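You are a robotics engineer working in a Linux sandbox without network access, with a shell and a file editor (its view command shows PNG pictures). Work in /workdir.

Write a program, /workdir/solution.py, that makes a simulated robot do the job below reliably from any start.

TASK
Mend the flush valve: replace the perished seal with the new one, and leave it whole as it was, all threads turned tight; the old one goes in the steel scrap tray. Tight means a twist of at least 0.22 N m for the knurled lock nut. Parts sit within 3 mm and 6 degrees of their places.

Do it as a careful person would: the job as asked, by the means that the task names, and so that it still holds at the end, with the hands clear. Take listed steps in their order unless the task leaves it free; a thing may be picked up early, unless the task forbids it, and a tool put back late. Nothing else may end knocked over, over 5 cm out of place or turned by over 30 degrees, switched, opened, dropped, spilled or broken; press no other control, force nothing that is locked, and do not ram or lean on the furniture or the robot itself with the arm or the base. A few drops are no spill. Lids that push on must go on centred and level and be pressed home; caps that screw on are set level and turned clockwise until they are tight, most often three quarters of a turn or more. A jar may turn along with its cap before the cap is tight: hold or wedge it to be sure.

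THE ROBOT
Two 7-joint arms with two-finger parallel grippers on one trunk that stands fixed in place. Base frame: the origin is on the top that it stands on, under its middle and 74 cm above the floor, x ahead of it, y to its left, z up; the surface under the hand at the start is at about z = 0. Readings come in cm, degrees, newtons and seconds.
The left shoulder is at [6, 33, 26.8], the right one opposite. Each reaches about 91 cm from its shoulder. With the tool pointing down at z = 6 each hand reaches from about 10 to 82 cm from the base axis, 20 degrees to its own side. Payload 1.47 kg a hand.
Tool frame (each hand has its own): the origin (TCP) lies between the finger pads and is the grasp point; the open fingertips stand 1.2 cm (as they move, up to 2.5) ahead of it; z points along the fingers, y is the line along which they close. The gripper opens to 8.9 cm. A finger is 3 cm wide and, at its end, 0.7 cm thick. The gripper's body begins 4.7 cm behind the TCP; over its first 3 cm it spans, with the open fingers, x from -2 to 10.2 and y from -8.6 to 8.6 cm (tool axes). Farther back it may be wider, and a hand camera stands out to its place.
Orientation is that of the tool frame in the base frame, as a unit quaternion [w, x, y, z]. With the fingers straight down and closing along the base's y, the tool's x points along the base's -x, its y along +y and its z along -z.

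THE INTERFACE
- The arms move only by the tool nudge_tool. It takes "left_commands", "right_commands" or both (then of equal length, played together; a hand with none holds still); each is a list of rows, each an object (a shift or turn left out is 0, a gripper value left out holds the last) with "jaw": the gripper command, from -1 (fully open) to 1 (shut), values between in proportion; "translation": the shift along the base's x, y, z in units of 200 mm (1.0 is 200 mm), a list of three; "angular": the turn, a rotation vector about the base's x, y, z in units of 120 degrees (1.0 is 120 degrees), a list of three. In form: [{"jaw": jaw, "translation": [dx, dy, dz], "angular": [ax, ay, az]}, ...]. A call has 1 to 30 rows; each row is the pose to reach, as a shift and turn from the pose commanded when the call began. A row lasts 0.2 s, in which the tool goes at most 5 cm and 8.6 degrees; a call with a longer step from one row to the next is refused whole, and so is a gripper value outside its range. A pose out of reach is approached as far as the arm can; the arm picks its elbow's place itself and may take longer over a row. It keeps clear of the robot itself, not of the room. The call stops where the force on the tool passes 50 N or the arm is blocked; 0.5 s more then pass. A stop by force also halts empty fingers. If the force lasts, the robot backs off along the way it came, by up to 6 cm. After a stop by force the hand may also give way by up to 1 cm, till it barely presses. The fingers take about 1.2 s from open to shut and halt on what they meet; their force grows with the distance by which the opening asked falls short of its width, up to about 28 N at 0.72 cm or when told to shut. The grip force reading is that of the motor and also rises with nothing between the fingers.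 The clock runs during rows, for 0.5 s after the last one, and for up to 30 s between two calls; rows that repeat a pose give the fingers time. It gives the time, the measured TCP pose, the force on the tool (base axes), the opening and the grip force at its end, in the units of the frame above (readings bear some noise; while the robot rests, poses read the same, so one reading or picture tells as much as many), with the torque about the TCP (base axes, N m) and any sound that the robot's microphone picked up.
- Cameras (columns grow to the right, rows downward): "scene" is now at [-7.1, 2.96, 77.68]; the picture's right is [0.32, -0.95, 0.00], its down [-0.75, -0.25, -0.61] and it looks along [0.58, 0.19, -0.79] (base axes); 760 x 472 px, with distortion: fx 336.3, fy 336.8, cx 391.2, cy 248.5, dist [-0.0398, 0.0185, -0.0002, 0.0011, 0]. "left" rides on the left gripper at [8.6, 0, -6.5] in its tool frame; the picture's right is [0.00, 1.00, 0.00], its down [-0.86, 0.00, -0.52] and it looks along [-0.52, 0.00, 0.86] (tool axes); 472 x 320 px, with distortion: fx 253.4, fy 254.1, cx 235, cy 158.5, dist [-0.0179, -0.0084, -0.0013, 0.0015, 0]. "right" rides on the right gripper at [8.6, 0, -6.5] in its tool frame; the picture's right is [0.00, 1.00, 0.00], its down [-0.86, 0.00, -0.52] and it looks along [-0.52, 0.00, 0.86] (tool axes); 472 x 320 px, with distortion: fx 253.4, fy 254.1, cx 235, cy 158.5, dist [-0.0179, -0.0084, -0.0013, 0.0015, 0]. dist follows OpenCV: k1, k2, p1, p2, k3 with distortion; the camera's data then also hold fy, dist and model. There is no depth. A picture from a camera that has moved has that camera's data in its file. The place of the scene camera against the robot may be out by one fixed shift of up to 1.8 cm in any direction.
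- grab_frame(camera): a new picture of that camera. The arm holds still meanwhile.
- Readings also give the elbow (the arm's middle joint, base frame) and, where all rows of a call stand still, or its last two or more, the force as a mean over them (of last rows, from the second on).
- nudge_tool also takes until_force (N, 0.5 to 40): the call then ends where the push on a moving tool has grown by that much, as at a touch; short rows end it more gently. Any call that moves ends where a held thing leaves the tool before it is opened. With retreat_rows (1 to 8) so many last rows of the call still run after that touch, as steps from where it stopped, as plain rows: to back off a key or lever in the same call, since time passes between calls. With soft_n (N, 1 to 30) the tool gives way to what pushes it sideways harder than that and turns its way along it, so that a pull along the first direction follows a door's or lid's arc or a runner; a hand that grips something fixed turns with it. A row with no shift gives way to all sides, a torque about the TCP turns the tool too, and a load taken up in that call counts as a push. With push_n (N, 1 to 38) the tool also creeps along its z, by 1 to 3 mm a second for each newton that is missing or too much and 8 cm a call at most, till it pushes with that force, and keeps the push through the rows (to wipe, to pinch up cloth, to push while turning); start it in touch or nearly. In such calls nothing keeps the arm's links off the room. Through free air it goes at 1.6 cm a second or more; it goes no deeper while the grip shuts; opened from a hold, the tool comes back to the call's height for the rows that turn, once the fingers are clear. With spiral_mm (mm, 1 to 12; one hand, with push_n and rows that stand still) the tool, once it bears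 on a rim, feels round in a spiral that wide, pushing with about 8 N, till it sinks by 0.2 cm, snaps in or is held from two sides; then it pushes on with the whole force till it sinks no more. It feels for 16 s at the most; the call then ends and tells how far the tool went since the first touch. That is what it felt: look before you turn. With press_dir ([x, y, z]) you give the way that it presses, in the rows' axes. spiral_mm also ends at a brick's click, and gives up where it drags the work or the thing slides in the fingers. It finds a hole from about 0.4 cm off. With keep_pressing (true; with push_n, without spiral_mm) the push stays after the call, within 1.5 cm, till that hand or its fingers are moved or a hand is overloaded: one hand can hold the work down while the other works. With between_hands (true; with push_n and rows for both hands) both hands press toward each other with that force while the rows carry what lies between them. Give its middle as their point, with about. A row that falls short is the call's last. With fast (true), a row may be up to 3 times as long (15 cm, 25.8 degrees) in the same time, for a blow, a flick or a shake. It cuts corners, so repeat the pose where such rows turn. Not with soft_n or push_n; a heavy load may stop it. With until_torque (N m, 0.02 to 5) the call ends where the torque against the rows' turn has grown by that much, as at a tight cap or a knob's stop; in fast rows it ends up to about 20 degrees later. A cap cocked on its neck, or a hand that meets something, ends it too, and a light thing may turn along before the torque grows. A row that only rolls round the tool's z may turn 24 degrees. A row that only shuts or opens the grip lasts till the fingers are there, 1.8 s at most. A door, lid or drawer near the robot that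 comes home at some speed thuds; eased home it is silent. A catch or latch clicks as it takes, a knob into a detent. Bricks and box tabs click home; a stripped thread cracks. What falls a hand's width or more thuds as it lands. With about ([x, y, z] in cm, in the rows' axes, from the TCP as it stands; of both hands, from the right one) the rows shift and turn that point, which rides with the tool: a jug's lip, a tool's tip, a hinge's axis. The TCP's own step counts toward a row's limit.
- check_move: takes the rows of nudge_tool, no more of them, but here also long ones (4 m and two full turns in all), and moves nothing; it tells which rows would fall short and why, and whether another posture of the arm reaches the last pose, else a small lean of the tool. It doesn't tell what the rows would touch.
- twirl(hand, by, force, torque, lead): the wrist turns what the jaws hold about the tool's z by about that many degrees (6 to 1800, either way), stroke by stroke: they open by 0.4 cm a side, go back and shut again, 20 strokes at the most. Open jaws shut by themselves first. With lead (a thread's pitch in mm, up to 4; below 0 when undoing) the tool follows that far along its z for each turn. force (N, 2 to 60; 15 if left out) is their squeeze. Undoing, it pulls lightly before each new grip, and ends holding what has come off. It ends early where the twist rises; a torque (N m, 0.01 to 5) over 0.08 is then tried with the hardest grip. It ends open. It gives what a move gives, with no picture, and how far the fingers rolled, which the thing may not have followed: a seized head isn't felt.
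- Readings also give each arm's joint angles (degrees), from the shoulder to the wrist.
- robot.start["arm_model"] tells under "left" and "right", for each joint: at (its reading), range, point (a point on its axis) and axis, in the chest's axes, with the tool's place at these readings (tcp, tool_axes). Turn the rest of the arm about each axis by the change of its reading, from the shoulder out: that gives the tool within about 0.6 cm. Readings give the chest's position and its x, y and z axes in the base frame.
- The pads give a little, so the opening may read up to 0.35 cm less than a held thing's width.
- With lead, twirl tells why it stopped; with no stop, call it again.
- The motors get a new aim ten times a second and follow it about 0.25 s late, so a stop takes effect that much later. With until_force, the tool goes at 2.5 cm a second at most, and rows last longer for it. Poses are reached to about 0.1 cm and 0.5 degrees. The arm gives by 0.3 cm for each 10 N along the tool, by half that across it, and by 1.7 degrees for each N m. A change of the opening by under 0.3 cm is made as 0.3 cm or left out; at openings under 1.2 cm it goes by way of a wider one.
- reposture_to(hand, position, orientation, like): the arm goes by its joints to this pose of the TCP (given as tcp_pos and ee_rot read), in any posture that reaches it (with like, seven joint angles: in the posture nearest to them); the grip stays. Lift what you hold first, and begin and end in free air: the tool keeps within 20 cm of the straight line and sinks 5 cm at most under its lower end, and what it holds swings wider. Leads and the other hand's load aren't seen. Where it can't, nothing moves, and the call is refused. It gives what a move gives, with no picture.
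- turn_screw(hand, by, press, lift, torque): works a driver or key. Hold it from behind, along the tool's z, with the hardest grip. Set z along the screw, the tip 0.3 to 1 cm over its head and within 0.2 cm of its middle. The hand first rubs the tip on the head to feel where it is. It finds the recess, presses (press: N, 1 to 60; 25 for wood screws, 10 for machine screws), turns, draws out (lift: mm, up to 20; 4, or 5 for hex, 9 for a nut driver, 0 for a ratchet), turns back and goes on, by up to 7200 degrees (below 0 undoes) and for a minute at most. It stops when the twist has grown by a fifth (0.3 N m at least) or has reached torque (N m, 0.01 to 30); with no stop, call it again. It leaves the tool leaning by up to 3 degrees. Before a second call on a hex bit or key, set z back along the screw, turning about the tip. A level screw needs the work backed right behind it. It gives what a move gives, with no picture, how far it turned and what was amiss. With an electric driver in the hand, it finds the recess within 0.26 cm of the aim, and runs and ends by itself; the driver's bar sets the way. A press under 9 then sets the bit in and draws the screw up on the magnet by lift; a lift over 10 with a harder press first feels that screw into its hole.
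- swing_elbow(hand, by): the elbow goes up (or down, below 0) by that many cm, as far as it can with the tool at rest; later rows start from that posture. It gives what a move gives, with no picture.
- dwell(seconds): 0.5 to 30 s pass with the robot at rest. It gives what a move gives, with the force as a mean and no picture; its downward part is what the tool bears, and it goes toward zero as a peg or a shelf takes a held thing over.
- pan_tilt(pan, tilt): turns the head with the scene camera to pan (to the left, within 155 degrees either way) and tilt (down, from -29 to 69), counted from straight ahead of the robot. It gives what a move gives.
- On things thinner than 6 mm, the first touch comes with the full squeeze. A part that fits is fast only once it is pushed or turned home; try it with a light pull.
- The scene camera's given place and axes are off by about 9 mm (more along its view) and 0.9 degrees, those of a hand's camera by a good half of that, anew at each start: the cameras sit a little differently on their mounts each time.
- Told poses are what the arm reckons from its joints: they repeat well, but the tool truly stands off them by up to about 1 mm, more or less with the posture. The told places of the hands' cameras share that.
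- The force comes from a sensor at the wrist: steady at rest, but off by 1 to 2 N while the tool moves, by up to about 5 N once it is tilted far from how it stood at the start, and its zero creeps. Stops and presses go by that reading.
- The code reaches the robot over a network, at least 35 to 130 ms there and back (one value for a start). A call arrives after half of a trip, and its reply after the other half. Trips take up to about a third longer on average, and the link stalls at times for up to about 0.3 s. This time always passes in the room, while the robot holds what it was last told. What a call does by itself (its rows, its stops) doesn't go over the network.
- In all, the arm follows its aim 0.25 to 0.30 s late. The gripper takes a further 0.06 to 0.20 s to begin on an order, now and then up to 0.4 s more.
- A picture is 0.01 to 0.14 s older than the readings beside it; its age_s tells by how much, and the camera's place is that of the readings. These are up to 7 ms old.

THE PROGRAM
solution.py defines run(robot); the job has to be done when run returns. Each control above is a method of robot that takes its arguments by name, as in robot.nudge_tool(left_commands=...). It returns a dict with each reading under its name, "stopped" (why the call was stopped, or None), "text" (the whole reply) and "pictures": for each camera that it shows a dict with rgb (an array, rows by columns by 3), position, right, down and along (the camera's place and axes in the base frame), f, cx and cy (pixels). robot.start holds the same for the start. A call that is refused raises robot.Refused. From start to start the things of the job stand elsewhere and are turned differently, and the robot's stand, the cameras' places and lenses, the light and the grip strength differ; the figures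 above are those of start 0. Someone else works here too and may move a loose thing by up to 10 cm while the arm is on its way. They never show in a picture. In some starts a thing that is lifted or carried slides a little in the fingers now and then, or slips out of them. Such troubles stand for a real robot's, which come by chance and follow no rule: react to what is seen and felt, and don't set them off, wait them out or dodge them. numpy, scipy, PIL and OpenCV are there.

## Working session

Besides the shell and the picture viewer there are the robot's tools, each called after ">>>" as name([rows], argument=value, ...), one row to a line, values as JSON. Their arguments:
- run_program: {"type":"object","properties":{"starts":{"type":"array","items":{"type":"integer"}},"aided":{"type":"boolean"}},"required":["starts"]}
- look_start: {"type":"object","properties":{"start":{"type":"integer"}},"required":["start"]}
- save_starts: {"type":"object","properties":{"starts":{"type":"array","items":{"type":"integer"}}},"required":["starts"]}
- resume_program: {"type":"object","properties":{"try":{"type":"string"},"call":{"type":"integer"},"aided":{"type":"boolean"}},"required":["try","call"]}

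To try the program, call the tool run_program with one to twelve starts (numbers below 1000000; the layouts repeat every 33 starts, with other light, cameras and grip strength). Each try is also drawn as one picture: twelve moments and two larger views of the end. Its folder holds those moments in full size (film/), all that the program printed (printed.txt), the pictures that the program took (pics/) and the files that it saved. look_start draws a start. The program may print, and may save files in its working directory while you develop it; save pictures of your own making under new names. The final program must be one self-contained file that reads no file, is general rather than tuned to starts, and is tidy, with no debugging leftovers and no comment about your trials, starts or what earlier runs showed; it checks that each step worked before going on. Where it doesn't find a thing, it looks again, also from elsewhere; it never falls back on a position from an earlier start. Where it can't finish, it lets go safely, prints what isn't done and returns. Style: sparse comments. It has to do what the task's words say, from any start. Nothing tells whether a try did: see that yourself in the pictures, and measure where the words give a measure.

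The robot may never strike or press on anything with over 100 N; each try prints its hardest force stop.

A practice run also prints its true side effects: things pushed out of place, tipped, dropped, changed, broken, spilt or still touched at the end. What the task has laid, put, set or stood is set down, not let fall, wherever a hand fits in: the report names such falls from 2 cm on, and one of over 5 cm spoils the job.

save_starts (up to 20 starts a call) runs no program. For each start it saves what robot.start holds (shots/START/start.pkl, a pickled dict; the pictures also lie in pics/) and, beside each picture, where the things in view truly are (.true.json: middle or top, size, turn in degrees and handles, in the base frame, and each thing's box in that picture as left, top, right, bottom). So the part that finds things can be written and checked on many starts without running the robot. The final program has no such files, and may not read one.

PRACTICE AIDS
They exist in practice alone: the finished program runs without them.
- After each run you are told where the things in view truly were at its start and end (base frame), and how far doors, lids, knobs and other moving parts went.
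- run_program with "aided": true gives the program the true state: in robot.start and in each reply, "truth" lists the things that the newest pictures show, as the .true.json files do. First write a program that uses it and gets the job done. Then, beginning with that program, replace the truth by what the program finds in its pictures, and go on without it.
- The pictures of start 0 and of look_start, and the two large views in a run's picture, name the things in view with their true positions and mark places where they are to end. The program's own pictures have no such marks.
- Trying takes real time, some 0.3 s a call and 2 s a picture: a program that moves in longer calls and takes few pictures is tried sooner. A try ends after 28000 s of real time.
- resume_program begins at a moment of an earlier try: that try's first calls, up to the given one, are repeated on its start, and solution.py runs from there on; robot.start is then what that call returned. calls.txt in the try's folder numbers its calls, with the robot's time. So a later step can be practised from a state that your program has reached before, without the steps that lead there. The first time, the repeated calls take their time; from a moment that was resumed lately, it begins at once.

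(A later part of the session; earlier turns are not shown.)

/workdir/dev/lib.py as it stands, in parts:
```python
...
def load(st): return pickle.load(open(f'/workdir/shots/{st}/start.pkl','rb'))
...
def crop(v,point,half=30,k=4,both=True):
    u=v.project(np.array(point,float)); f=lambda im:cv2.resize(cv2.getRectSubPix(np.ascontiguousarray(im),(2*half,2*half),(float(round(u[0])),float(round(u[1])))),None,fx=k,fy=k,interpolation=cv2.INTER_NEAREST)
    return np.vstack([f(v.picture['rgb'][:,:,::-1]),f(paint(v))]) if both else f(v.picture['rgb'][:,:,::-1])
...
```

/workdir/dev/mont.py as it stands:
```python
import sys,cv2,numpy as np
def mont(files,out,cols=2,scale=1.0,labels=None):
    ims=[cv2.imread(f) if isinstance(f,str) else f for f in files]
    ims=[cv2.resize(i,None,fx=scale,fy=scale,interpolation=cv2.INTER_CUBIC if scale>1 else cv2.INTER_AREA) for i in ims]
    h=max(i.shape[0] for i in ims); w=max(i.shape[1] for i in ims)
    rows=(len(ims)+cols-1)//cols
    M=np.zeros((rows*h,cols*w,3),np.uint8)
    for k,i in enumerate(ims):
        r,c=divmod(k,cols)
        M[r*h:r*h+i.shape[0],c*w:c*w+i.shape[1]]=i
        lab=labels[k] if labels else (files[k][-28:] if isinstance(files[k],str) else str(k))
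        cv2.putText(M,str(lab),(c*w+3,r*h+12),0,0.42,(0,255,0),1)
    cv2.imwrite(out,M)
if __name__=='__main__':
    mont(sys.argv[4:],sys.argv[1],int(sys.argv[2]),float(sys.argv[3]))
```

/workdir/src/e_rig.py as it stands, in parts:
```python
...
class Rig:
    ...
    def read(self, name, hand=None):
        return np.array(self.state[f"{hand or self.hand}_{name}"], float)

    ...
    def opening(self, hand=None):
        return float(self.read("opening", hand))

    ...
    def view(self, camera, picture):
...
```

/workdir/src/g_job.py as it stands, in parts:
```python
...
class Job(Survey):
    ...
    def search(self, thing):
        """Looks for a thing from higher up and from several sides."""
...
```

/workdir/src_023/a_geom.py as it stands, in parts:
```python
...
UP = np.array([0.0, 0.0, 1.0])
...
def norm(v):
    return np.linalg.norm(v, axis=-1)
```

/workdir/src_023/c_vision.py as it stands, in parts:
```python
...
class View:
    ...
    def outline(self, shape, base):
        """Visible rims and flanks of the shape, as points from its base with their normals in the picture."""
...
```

```bash
cd /workdir; cat > dev/data.py <<'EOF'
"""every hand picture of logged runs with its caller, truth, and the job state"""
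exec(open('/workdir/dev/lib.py').read())
import re
SH={'new seal':'new','overflow tube':'tube','valve housing':'hous','knurled lock nut':'nut','perished seal':'old','scrap':'tray','seal board':'board','flush valve base':'base'}
HALF={'new':.25,'old':.25,'tube':4.5,'hous':6.6,'nut':.8,'base':8.05,'tray':.4,'board':1.4}
def shots(folder):
    log=open(folder+'/log.txt').read()
    names={int(l.split()[0]):[w for w in l.split()[1:4] if not w.startswith(('t=','cpu='))][0] for l in log.split('\n') if re.match(r'\d+ ',l)}
    locs={}; last=0
    for l in log.split('\n'):
        if re.match(r'\d+ ',l): last=int(l.split()[0])
        if '* locate' in l: locs[last]=eval(l.split('* locate')[1])
    m=re.search(r'\* measure_valve (.*)',log); mount=np.array(eval(m.group(1))[1]) if m else np.zeros(6)
    s,rec=pickle.load(open(folder+'/replay.pkl','rb'))
    class R: start=s
    j=Job(R); T={}; j.hand=re.search(r'\* choose_arm (\w+)',log).group(1); j.mounts[j.hand][:]=mount; views=[]
    for n,r in enumerate([s]+[r[2] for r in rec]):
        if not isinstance(r,dict): continue
        j.state.update(r)
        for t in r.get('truth') or []:
            if t['name'] in SH: T[SH[t['name']]]=t
        w=j.opening(); j.load=None
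        if j.state[j.hand+'_grip_force']>15:
            for p in (j.nut,j.housing,j.tube,j.old):
                if abs(w-p.width)<.3: j.load=p
        for c,p in (r.get('pictures') or {}).items():
            v=j.view(c,p)
            if c=='scene' and n<8:
                views.append(v)
                if len(views)==4: j.room.outline(views)
            yield dict(n=n,cam=c,view=v,T={k:(np.array(t.get('centre') or t.get('top')),t.get('yaw'),t.get('tilt') or 0) for k,t in T.items()},name=names.get(n,''),loc=locs.get(n),job=j,run=folder.split('/')[-1])
EOF
cat > /tmp/t1.py <<'EOF'
exec(open('/workdir/dev/data.py').read())
K={'valve':'base','lock nut':'nut','housing':'hous','overflow tube':'tube','new seal':'new'}
rows=[];E={}
for f in sorted(glob.glob('runs/02[45]_*')):
    row={}
    for d in shots(f):
        if d['loc'] and d['n']>22 and 'measure' not in d['name']:
            k=K[d['loc'][0]]; e=np.array(d['loc'][2])-d['T'][k][0][:2]
            E.setdefault((k,d['name'].split('.')[0]+('.regrip' if 'regrip' in d['name'] else '')),[]).append((norm(e) if d['loc'][1] else 9,d['run'],d['n']))
        v=d['view']; T=d['T']
        if d['loc'] and d['loc'][0]=='lock nut': row['nut']=crop(v,T['nut'][0],40,1,False)
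        if d['loc'] and d['loc'][0]=='valve' and 'old' in T and T['tube' if 'tube' in T else 'old'][0][2]<5 and T['old'][0][2]>3 and d['name'].startswith('take'): row['old']=crop(v,T['old'][0],40,1,False)
        if d['name'].startswith('discard'): row['tray']=cv2.resize(crop(v,T['tray'][0],120,1,False),(80,80),interpolation=cv2.INTER_AREA)
        if d['name'].startswith('refit') and 'bare' not in row: row['bare']=crop(v,T['base'][0]-5*UP,40,1,False)
        if d['loc'] and d['loc'][0]=='housing': row['hous']=cv2.resize(crop(v,T['hous'][0]+3*UP,80,1,False),(80,80),interpolation=cv2.INTER_AREA)
        if d['loc'] and d['loc'][0]=='overflow tube': row['tube']=cv2.resize(crop(v,T['tube'][0],80,1,False),(80,80),interpolation=cv2.INTER_AREA)
    rows.append(np.vstack([row.get(k,np.zeros((80,80,3),np.uint8)) for k in('nut','old','bare','tray','hous','tube')]))
cv2.imwrite('/tmp/a.png',np.hstack(rows))
for k,v in E.items():
    e=np.array([x[0] for x in v]); print(k,len(e),np.percentile(e,[50,90,100]).round(2),[(round(x[0],2),x[1],x[2]) for x in sorted(v)[::-1][:3] if x[0]>.17])
EOF
python3 /tmp/t1.py
```

```text
('base', 'unscrew') 18 [0.07 0.11 0.13] []
('base', 'unscrew.regrip') 162 [0.09 0.15 0.34] [(np.float64(0.34), '024_start13', 37), (np.float64(0.27), '024_start13', 42), (np.float64(0.21), '025_start4', 51)]
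('base', 'take') 50 [0.09 0.14 0.24] [(np.float64(0.24), '025_start11', 108), (np.float64(0.21), '025_start11', 96), (np.float64(0.21), '025_start6', 84)]
('new', 'take') 15 [0.07 0.11 0.3 ] [(np.float64(0.3), '025_start6', 122)]
('base', 'refit') 84 [0.11 0.2  0.3 ] [(np.float64(0.3), '025_start6', 199), (np.float64(0.29), '025_start6', 129), (np.float64(0.25), '025_start9', 161)]
('tube', 'take') 14 [0.08 0.15 0.32] [(np.float64(0.32), '025_start6', 157)]
('hous', 'take') 14 [0.11 0.13 0.33] [(np.float64(0.33), '025_start6', 192)]
('nut', 'take') 14 [0.09 0.33 0.38] [(np.float64(0.38), '025_start6', 211), (np.float64(0.35), '025_start16', 182), (np.float64(0.26), '025_start15', 222)]
('base', 'screw_on') 26 [0.08 0.14 0.17] [(np.float64(0.17), '025_start3', 225)]
('base', 'screw_on.regrip') 136 [0.09 0.15 0.24] [(np.float64(0.24), '024_start13', 258), (np.float64(0.2), '024_start7', 259), (np.float64(0.2), '024_start13', 273)]
```

View /tmp/a.png

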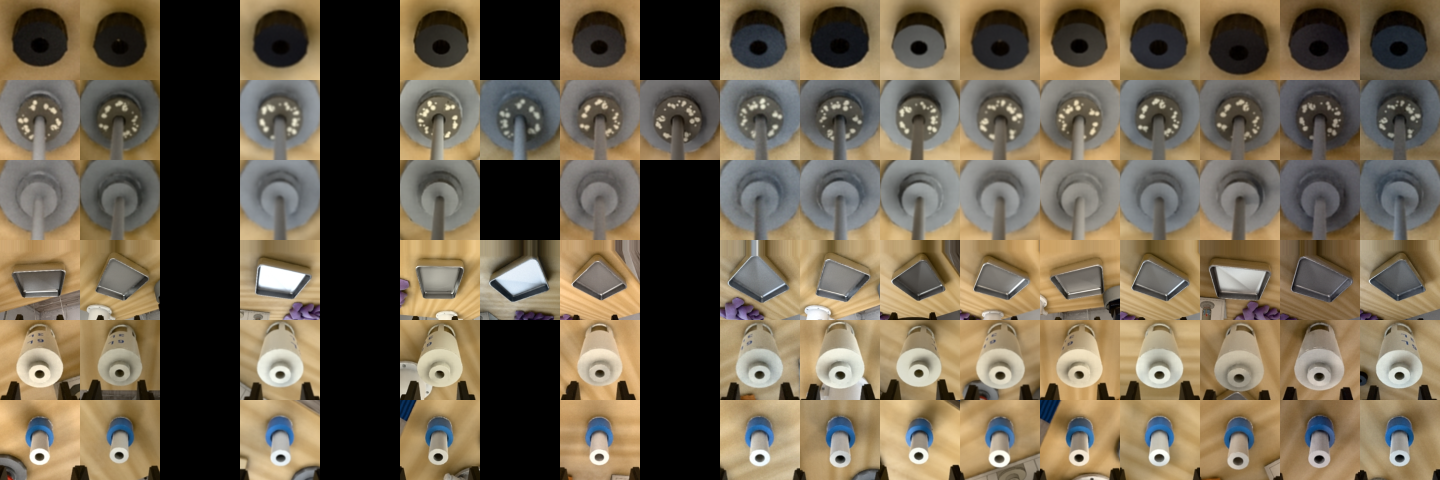

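```bash
cd /workdir; wc -l src/*.py; cat dev/build.sh; cat src/a_geom.py src/b_arm.py
```

```text
   59 src/a_geom.py
  110 src/b_arm.py
  279 src/c_vision.py
  131 src/d_room.py
  279 src/e_rig.py
  153 src/f_survey.py
  484 src/g_job.py
 1495 total
#!/bin/bash
cd /workdir; cat src/[a-z]_*.py "$@" > solution.py; python3 -m py_compile solution.py && wc -l solution.py
"""Replaces the seal of a flush valve: strips the valve, swaps the seal, rebuilds it and tightens the nut."""
import cv2
import numpy as np
from scipy import ndimage, optimize
from scipy.sparse import csgraph
from scipy.spatial.transform import Rotation

# Lengths are in cm, angles in degrees, forces in N.
UP = np.array([0.0, 0.0, 1.0])
HANDS = ("left", "right")


class Failed(Exception):
    pass


class Lost(Failed):
    pass


def turn(vector):
    return Rotation.from_rotvec(vector, degrees=True).as_matrix()


def turn_between(r0, r1):
    return Rotation.from_matrix(r1 @ np.swapaxes(r0, -1, -2)).as_rotvec(degrees=True)


def from_quat(q):
    return Rotation.from_quat([q[1], q[2], q[3], q[0]]).as_matrix()


def to_quat(r):
    x, y, z, w = Rotation.from_matrix(r).as_quat()
    return [float(w), float(x), float(y), float(z)]


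def hand_axes(azimuth, pitch=90.0):
    """Fingers point toward azimuth and down by pitch; the camera trails behind and under them."""
    a, p = np.radians(np.broadcast_arrays(azimuth, pitch))
    z = np.stack([np.cos(a) * np.cos(p), np.sin(a) * np.cos(p), -np.sin(p)], -1)
    x = -np.stack([np.cos(a) * np.sin(p), np.sin(a) * np.sin(p), np.cos(p)], -1)
    return np.stack([x, np.cross(z, x), z], -1)


def azimuth_of(r):
    return float(np.degrees(np.arctan2(-r[0, 1], r[1, 1])))


def wrap(angle):
    return (angle + 180.0) % 360.0 - 180.0


def at(xy, z):
    return np.array([xy[0], xy[1], z], float)


def norm(v):
    return np.linalg.norm(v, axis=-1)


# Link number, then x, y, z from the shoulder with the right arm straight up, then radius.
LINKS = np.array([
    (0, 0, 0, -26, 6.5), (0, -8, 0, -24, 2.5), (0, 0, 0, -18, 5), (1, 0, 0, -9, 5), (1, 0, -1, 0, 5.8),
    (2, 0, 8, 0, 5.5), (2, 0, 8, 7, 5), (2, 0, 4, 12, 5), (2, 0, 0, 16, 5), (3, 0, 0, 22, 5), (3, 5.2, 1, 29.3, 5.5),
    (4, 5.2, -8, 29.3, 5.5), (4, -2.5, -8, 32, 5), (4, -2.5, -2, 36, 5), (4, -2.5, 0, 42, 4.6), (5, -2.5, 0, 48, 4.6),
    (5, -2.5, -4, 55, 4.6), (5, -2.5, -6, 63.5, 4.6), (6, -2.5, 0, 63.5, 4.6), (6, -10.1, 0, 62, 4.8),
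    (6, -10.1, 0, 69, 4.6)], float)
MAST = np.array([(0, 0, 2, 5.5), (4.5, 0, 9, 3.2), (-1, 0, 9, 3.6), (-8, 0, 9, 4)]
                + [(1.8 - 0.245 * z, 0, z, 2.2) for z in range(13, 72, 3)], float)


def tip_ahead(opening):
    return np.sqrt(5.5 ** 2 - (opening / 2 - 0.9) ** 2) - 3.0


def hand_spheres(opening):
    """The hand in its tool frame; the last four spheres are the fingers."""
    half, tip = opening / 2, tip_ahead(opening)
    body = [(0, 0, -13, 4.3), (8.9, 0, -7.8, 2.0), (5.5, 0, -10.5, 1.5), (-4.2, 0, -9.6, 2.4), (0, 0, -6.5, 2.2)]
    sides = [(2.5, -8.5, 3.2), (3.2 + 0.55 * half, -4.5, 2.2), (half + 1.8, tip - 4.2, 1.7), (half + 0.4, tip - 1.4, 1.6)]
    return np.array(body + [(0, s * y, z, r) for y, z, r in sides for s in (-1, 1)], float)


def finger_hulls(opening):
    half, tip = opening / 2 - 0.15, tip_ahead(opening) + 0.2
    profile = [(half, tip), (half + 1.4, tip), (half, -3.5), (half + 3.0, tip - 3.2), (half + 6.5, -3.5)]
    return [np.array([(x, side * y, z) for y, z in profile for x in (-1.7, 1.7)]) for side in (-1, 1)]


class Kinematics:
    """One arm as a chain of turns about the axes of its straight-up posture."""

    def __init__(self, start, hand):
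        model = start["arm_model"][hand]
        chest, origin = np.array(start["chest axes"]).T, np.array(start["chest position"])
        points = np.array(model["point"]) @ chest.T + origin
        axes = np.array(model["axis"]) @ chest.T
        axes /= norm(axes)[:, None]
        tcp, tool = chest @ model["tcp"] + origin, chest @ np.array(model["tool_axes"]).T
        for i in range(6, -1, -1):
            r = turn(-model["at"][i] * axes[i])
            points[i + 1:] = (points[i + 1:] - points[i]) @ r.T + points[i]
            axes[i + 1:] = axes[i + 1:] @ r.T
            tcp, tool = r @ (tcp - points[i]) + points[i], r @ tool
        self.points, self.axes, self.tcp = points, axes, tcp
        self.tool = Rotation.from_matrix(tool).as_matrix()
        self.low, self.high = np.array(model["range"]).T
        self.shoulder, self.side = points[0], float(np.sign(axes[0, 2]))
        self.cross = np.array([np.cross(np.eye(3), a) for a in axes])

    def frames(self, q):
        angle = np.radians(q)[..., None, None]
        steps = np.eye(3) + np.sin(angle) * self.cross + (1 - np.cos(angle)) * (self.cross @ self.cross)
        shifts = self.points - (steps @ self.points[:, :, None])[..., 0]
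        rs = np.empty(q.shape[:-1] + (8, 3, 3))
        ts = np.zeros(q.shape[:-1] + (8, 3))
        rs[..., 0, :, :] = np.eye(3)
        for i in range(7):
            r = rs[..., i, :, :]
            rs[..., i + 1, :, :] = r @ steps[..., i, :, :]
            ts[..., i + 1, :] = ts[..., i, :] + (r @ shifts[..., i, :, None])[..., 0]
        return rs, ts

    def pose(self, q):
        rs, ts = self.frames(np.asarray(q, float))
        return rs[..., 7, :, :] @ self.tcp + ts[..., 7, :], rs[..., 7, :, :] @ self.tool

    def levers(self, q):
        """TCP, tool axes, and for each joint how its turn shifts and turns the tool."""
        rs, ts = self.frames(q)
        tcp = rs[:, 7] @ self.tcp + ts[:, 7]
        axes = (rs[:, :7] @ self.axes[:, :, None])[..., 0]
        points = (rs[:, :7] @ self.points[:, :, None])[..., 0] + ts[:, :7]
        return tcp, rs[:, 7] @ self.tool, np.cross(axes, tcp[:, None] - points), axes

    def give(self, q):
        """How far the downward hand yields for each newton on it: the joints' share and its own."""
        shifts = self.levers(q[None])[2][0]
        return 1.24e-5 * shifts.T @ shifts + np.diag([0.017, 0.017, 0.026])

    def solve(self, q, p, r, rounds=25, swivel=None):
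        """Damped least squares from postures q to poses (p, r); swivel is the third joint's wanted angle."""
        q = np.array(q, float)
        for k in range(rounds + 1):
            tcp, tool, shifts, axes = self.levers(q)
            error = np.hstack([(p - tcp) / 30, np.radians(turn_between(tool, r))])
            if k == rounds or (swivel is None and np.abs(error).max() < 1e-3):
                return q, norm(error) < 5e-3
            jac = np.concatenate([shifts / 30, axes], -1).transpose(0, 2, 1)
            if swivel is not None:
                jac = np.concatenate([jac, np.broadcast_to(np.eye(7)[2], (len(q), 1, 7))], 1)
                error = np.hstack([error, np.radians(swivel - q[:, 2])[:, None]])
            gram = jac @ jac.transpose(0, 2, 1) + 1e-3 * np.eye(jac.shape[1])
            step = (jac.transpose(0, 2, 1) @ np.linalg.solve(gram, error[..., None]))[..., 0]
            step *= np.minimum(1, 0.5 / (np.abs(step).max(1, keepdims=True) + 1e-9))
            q += np.degrees(step)
            q[:, :6] = np.clip(q[:, :6], self.low[:6], self.high[:6])

    def spheres(self, q, opening):
        """Spheres (x, y, z, radius) that cover the arm's links and then the hand."""
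        rs, ts = self.frames(np.asarray(q, float))
        link = LINKS[:, 0].astype(int)
        local = np.vstack([self.shoulder + LINKS[:, 1:4] * [1, self.side, 1],
                           self.tcp + hand_spheres(opening)[:, :3] @ self.tool.T])
        link = np.concatenate([link, np.full(len(local) - len(link), 7)])
        centres = (rs[..., link, :, :] @ local[:, :, None])[..., 0] + ts[..., link, :]
        radii = np.concatenate([LINKS[:, 4], hand_spheres(opening)[:, 3]])
        return np.concatenate([centres, np.broadcast_to(radii[:, None], centres.shape[:-1] + (1,))], -1)
```

```bash
cd /workdir; cat src/c_vision.py
```

```text
# Parts as stacked cylinders (radius, bottom, top, colour), at their heights in the whole valve.
BASE = [(4.65, 0.0, 1.2, "grey"), (2.1, 1.2, 3.2, None), (0.42, 3.2, 16.1, None)]
OLD_SEAL = [(2.35, 3.2, 3.7, "plain")]
NEW_SEAL = [(2.35, 3.2, 3.7, "red")]
TUBE = [(2.2, 3.7, 4.2, None), (2.15, 4.2, 7.8, "blue"), (1.2, 7.8, 12.7, "pale")]
HOUSING = [(2.9, 1.2, 5.5, None), (2.9, 5.5, 13.35, "pale"), (1.3, 13.35, 14.4, "pale")]
NUT = [(1.67, 14.4, 16.0, "dark")]
TRAY = (6.5, 5.5, 2.8)


def standing(shape, z=0.0):
    drop = min(c[1] for c in shape) - z
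    return [(r, z0 - drop, z1 - drop, colour) for r, z0, z1, colour in shape]


def cast(shape, eye, rays, shrink=0.0):
    """Distance (in ray lengths) to the first cylinder hit, and that cylinder's index or -1."""
    a = rays[..., 0] ** 2 + rays[..., 1] ** 2 + 1e-9
    b = (eye[..., 0] * rays[..., 0] + eye[..., 1] * rays[..., 1]) / a
    c = b * b - (eye[..., 0] ** 2 + eye[..., 1] ** 2) / a
    rise = np.where(np.abs(rays[..., 2]) < 1e-6, 1e-6, rays[..., 2])
    nearest, index = np.full(a.shape, np.inf), np.full(a.shape, -1)
    for i, (r, z0, z1, _) in enumerate(shape):
        half = np.sqrt(np.maximum(c + (r - shrink) ** 2 / a, 0))
        t0, t1 = (z0 + shrink - eye[..., 2]) / rise, (z1 - shrink - eye[..., 2]) / rise
        enter = np.maximum(-b - half, np.minimum(t0, t1))
        hit = (enter < np.minimum(-b + half, np.maximum(t0, t1))) & (enter < nearest)
        nearest, index = np.where(hit, enter, nearest), np.where(hit, i, index)
    return nearest, index


def ring(radius, z, count):
    a = (np.arange(count) + 0.5) * 2 * np.pi / count
    return np.column_stack([radius * np.cos(a), radius * np.sin(a), np.full(count, z)])


def grid_around(centre, reach, step):
    line = np.arange(-round(reach / step), round(reach / step) + 1) * step
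    shifts = np.stack(np.meshgrid(line, line), -1).reshape(-1, 2)
    return np.asarray(centre)[:2] + shifts[norm(shifts) <= reach + 1e-6]


class Palette:
    """A camera's colours, scaled so that grey things have yellowness 0 and the table top has 1."""

    def __init__(self):
        self.samples = np.zeros((0, 3))
        self.grey, self.wood = np.array([5.0, 0.0]), np.array([35.0, 0.08])
        self.tint, self.level = np.array([0.0, 0.0, 0.7]), 130.0

    def learn(self, image):
        if len(self.samples) > 40000:
            return
        pixels = image[3::6, 3::6].reshape(-1, 3)
        r, g, b = pixels.T
        usable = (g > 40) & (pixels.max(1) < 245) & (np.abs(r - g - 0.7 * (g - b)) < 22) & (g - b > -0.25 * g)
        self.samples = np.vstack([self.samples, pixels[usable]])
        r, g, b = self.samples.T
        terms, yellow = np.column_stack([np.ones(len(g)), g]), g - b
        if len(g) < 300:
            return
        grey, wood = (np.array([v, 0.0]) for v in np.percentile(yellow, [20, 97]))
        for width in (25, 20, 12, 8, 6):
            is_wood = yellow > terms @ (grey + wood) / 2
            near = np.abs(yellow - np.where(is_wood, terms @ wood, terms @ grey)) < width
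            if min((near & is_wood).sum(), (near & ~is_wood).sum()) < 60:
                return
            grey, wood = (self.fit_line(g[near & side], yellow[near & side]) for side in (~is_wood, is_wood))
        level = np.median(g[near & is_wood])
        if (wood - grey) @ [1, level] > 17:
            self.grey, self.wood, self.level = grey, wood, level
            self.tint = np.linalg.lstsq(np.column_stack([terms, yellow])[near], (r - g)[near], rcond=None)[0]

    @staticmethod
    def fit_line(x, y):
        slope = np.cov(x, y)[0, 1] / (x.var() + 150)
        return np.array([y.mean() - slope * x.mean(), slope])

    def classes(self, image):
        r, g, b = np.moveaxis(image, -1, 0)
        grey = self.grey[0] + self.grey[1] * g
        gap = np.maximum(self.wood[0] + self.wood[1] * g - grey, 15)
        yellow = (g - b - grey) / gap
        red = (r - g - self.tint[0] - self.tint[1] * g - self.tint[2] * (g - b)) / gap
        wood = (yellow > 0.62) & (red < 0.25)
        light = g / (np.median(g[wood]) if wood.mean() > 0.03 else self.level)
        plain = (np.abs(red) < 0.45) & (yellow > -0.75) & (yellow < 0.72)
        return {"wood": wood & (light > 0.25), "red": (red > 0.8) & (yellow > -0.3), "blue": yellow < -0.6,
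                "dark": plain & (light < 0.55), "grey": plain & (yellow < 0.5), "pale": plain & (light > 0.5),
                "plain": plain & ~wood}


class View:
    """A picture with its camera model; mount holds the camera's measured shift and turn on its bracket."""

    def __init__(self, picture, palette, mount, spheres=(), hulls=()):
        self.picture, self.mount = picture, mount
        self.told = np.array([picture["right"], picture["down"], picture["along"]], float)
        self.image = cv2.GaussianBlur(picture["rgb"].astype(np.float32), (0, 0), 0.8)
        palette.learn(self.image)
        self.classes = palette.classes(self.image)
        self.robot = np.full(self.image.shape[:2], 1e4, np.float32)
        eye = self.eye()
        for *centre, radius in sorted(map(tuple, spheres), key=lambda s: -norm(s[:3] - eye)):
            ray = centre - eye
            u = np.cross(ray, [0.1, 0.2, 1.0])
            v = np.cross(ray, u)
            self.cover(centre + ring(radius, 0, 12)[:, :2] @ [u / norm(u), v / norm(v)], norm(ray))
        for corners in hulls:
            self.cover(corners, 0.0)

    def cover(self, points, distance):
        uv = self.project(points)
        uv = uv[uv[:, 0] > -1e4]
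        if len(uv) > 2:
            cv2.fillConvexPoly(self.robot, cv2.convexHull(uv.astype(np.int32)), float(distance))

    def eye(self, mount=None):
        return self.picture["position"] + (self.mount if mount is None else mount)[:3] @ self.told

    def project(self, points, mount=None):
        mount, pic = self.mount if mount is None else mount, self.picture
        local = (points - self.eye(mount)) @ (turn(mount[3:]) @ self.told).T
        depth = np.maximum(local[..., 2], 1e-3)
        x, y = local[..., 0] / depth, local[..., 1] / depth
        k1, k2, p1, p2, k3 = pic.get("dist", np.zeros(5))
        r2 = np.minimum(x * x + y * y, 4.0)
        gain = 1 + r2 * (k1 + r2 * (k2 + r2 * k3))
        uv = np.stack([pic["f"] * (x * gain + 2 * p1 * x * y + p2 * (r2 + 2 * x * x)) + pic["cx"],
                       pic.get("fy", pic["f"]) * (y * gain + 2 * p2 * x * y + p1 * (r2 + 2 * y * y)) + pic["cy"]], -1)
        uv[r2 >= 4.0] = -1e4
        return uv

    def pixels(self, points):
        """Index of each point's pixel, and whether the point is in the picture and not behind the robot."""
        u, v = np.moveaxis(np.rint(self.project(points)).astype(int), -1, 0)
        rows, columns = self.robot.shape
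        index = v.clip(0, rows - 1), u.clip(0, columns - 1)
        inside = (u == index[1]) & (v == index[0])
        return index, inside & (self.robot[index] > norm(points - self.eye()))

    def on_table(self, points):
        eye = self.eye()
        return eye + (points - eye) * eye[2] / (eye[2] - points[..., 2:])

    def colour_score(self, groups, index, seen):
        score, count = 0.0, 0
        for colour, member in groups:
            counted = member & seen
            total = member.sum(-1)
            doubt = 0.25 * (total - counted.sum(-1))
            hits = (self.classes[colour][index] & counted).sum(-1)
            share = (hits + 0.3 * doubt) / (counted.sum(-1) + doubt + 1e-6)
            score, count = score + np.log(share + 0.02) * (total > 2), count + (total > 2)
        return np.exp(score / np.maximum(count, 1))

    def find(self, shape, places, z=0.0):
        """Score from 0 to 1 for the shape standing at each place, by its colours and the table around it."""
        eye, scores = self.eye(), np.zeros(len(places))
        bases = np.column_stack([places, np.full(len(places), z)])
        r, z0, z1, key = max((c for c in shape if c[3] and c[0] > 1.5), key=lambda c: c[2])
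        index, seen = self.pixels(bases[:, None] + ring(0.75 * r, z1, 8))
        hits = (self.classes[key][index] & seen).sum(1)
        halo = self.pixels(bases[:, None] + ring(max(c[0] for c in shape) + 1.5, shape[0][1], 8))[0]
        chosen = np.flatnonzero((hits >= 3) & (self.classes["wood"][halo].sum(1) >= 2))
        if not len(chosen):
            return scores
        bases = bases[chosen]
        margin = max(0.8, 3.5 * np.median(norm(bases - eye)) / self.picture["f"])
        pattern = []
        for r, z0, z1, colour in shape:
            if colour:
                pattern += [ring(0.55 * r, z1, 8), ring(0.8 * r, z1, 16), ring(r + margin, z0, 16), ring(r + 2.0, z0, 16)]
                pattern += [ring(k, h, 10) for h in np.arange(z1, z0, -2.0) for k in (0.7 * r, r + margin)]
        points = bases[:, None] + np.vstack(pattern)
        origin, rays = (eye - bases)[:, None], points - eye
        label = cast(shape, origin, rays)[1]
        outside = cast(shape, origin, rays, -0.6 * margin)[1] < 0
        index, seen = self.pixels(points)
        groups = [(colour, np.isin(label, [i for i, c in enumerate(shape) if c[3] == colour]))
                  for colour in {c[3] for c in shape if c[3]}]
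        seen &= ~outside | (self.robot[index] >= 1e4)
        scores[chosen] = self.colour_score(groups + [("wood", outside)], index, seen)
        return scores

    def find_tray(self, places, room):
        """Best score, middle and turn of the steel tray among the places."""
        a, b, height = TRAY
        bases = np.column_stack([places, np.full(len(places), height)])
        index, seen = self.pixels(bases[:, None] + ring(3.5, 0, 8))
        halo = self.pixels(bases[:, None] + ring(11, 0, 12))[0]
        bases = bases[((self.classes["plain"][index] & seen).sum(1) >= 6) & (self.classes["wood"][halo].sum(1) >= 4)]
        if not len(bases):
            return 0.0, None, 0.0
        square = ring(1, 0, 40)
        square /= np.abs(square).max(1, keepdims=True)
        yaws, scores = np.arange(0, 180, 10), []
        for yaw in yaws:
            inner, rim, outer = (square * [a + m, b + m, 0] @ turn(yaw * UP).T for m in (-3.0, -0.7, 0.9))
            facing = ((self.eye() - bases[:, None] - outer) * outer).sum(-1) > 0
            points = np.concatenate([bases[:, None] + np.vstack([inner[::2], rim]),
                                     bases[:, None] + outer - height * facing[..., None] * UP], 1)
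            outside = np.broadcast_to(np.arange(100) >= 60, points.shape[:2])
            index, seen = self.pixels(points)
            seen &= ~outside | (room.beyond(self.on_table(points)) < -2.5)
            scores.append(self.colour_score([("plain", ~outside), ("wood", outside)], index, seen))
        scores = np.array(scores)
        best = scores.max(0)
        top = best.argmax()
        plateau = (best > best[top] - 0.02) & (norm(bases - bases[top]) < 3)
        return best[top] ** 2, bases[plateau, :2].mean(0), float(yaws[scores[:, top].argmax()])

    def outline(self, shape, base):
        """Visible rims and flanks of the shape, as points from its base with their normals in the picture."""
        eye = self.eye() - base
        points, tangents = [], []
        for r, z0, z1, colour in shape:
            for z in (z0, z1):
                if not any(c[0] == r and z in c[1:3] and c[1:3] != (z0, z1) for c in shape):
                    points.append(ring(r, z, 16 + int(16 * r)))
                    tangents.append(np.cross(UP, points[-1]) / r)
            for side in (-1, 1):
                a = np.arctan2(eye[1], eye[0]) + side * np.arccos(min(1, r / norm(eye[:2])))
                points.append(np.array([at([r * np.cos(a), r * np.sin(a)], z) for z in np.arange(z0 + 0.2, z1, 0.4)]))
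                tangents.append(np.tile(UP, (len(points[-1]), 1)))
        points, tangents = np.vstack(points), np.vstack(tangents)
        keep = (cast(shape, eye, points - eye, 0.02)[0] > 1) & self.pixels(base + points)[1]
        points, tangents = points[keep], tangents[keep]
        along = self.project(base + points + 0.05 * tangents) - self.project(base + points)
        return points, along[:, ::-1] * [1, -1] / (norm(along)[:, None] + 1e-9)

    def contrast(self, uv, normals):
        ahead, behind = (cv2.remap(self.image, (uv + k * normals).astype(np.float32), None, cv2.INTER_LINEAR,
                                   borderMode=cv2.BORDER_REPLICATE) for k in (0.8, -0.8))
        step = ahead - behind
        mean = step.mean(-1, keepdims=True)
        return norm(mean + 2.5 * (step - mean)) / ((ahead + behind).mean(-1) / 2 + 60)

    def snap(self, shape, base, reach):
        """The place within reach where the shape's outline lies best on the picture's edges, and how well."""
        for span, step in ((reach, 0.08), (0.08, 0.02)):
            points, normals = self.outline(shape, base)
            if len(points) < 20:
                return base, 0.0
            trials = np.array([at(xy, base[2]) for xy in grid_around(base, span, step)])
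            scores = np.tanh(self.contrast(self.project(trials[:, None] + points), normals) / 0.15).mean(1)
            base = trials[scores.argmax()]
        return base, scores.max()

    def edges(self, shape, base, reach):
        """Outline points with the nearest strong edge of each, and a weight."""
        points, normals = self.outline(shape, base)
        uv, shifts = self.project(base + points), np.arange(-reach, reach + 0.01, 0.2)
        contrast = self.contrast(uv[:, None] + shifts[:, None] * normals[:, None], normals[:, None])
        peak = (contrast * (1 - 0.3 * (shifts / reach) ** 2)).argmax(1)
        weight = np.tanh(contrast.max(1) / 0.12) * (peak > 0) * (peak < len(shifts) - 1)
        return points, uv + shifts[peak, None] * normals, normals, weight


def calibrate(views, shape, place):
    """Fits the shape's place and the mount of the one camera that took all the views."""
    mount = views[0].mount
    for round_number, reach in enumerate((2.5, 2.5, 2.0, 1.5)):
        if round_number == 0:
            found = [v.edges(shape, v.snap(shape, at(place, 0), 1.5)[0], reach) for v in views]
        else:
            found = [v.edges(shape, at(place, 0), reach) for v in views]

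        def misfit(x):
            gaps = [w * ((v.project(at(x, 0) + points, x[2:]) - uv) * normals).sum(1)
                    for v, (points, uv, normals, w) in zip(views, found)]
            gaps = np.concatenate(gaps)
            return np.concatenate([gaps / (1 + gaps ** 2 / 0.5) ** 0.25, 3.0 * x[2:]])

        fit = optimize.least_squares(misfit, np.concatenate([place, mount]), max_nfev=20)
        place, mount[:] = fit.x[:2], fit.x[2:]
    return place, float(np.sqrt(np.mean(fit.fun ** 2)))
```

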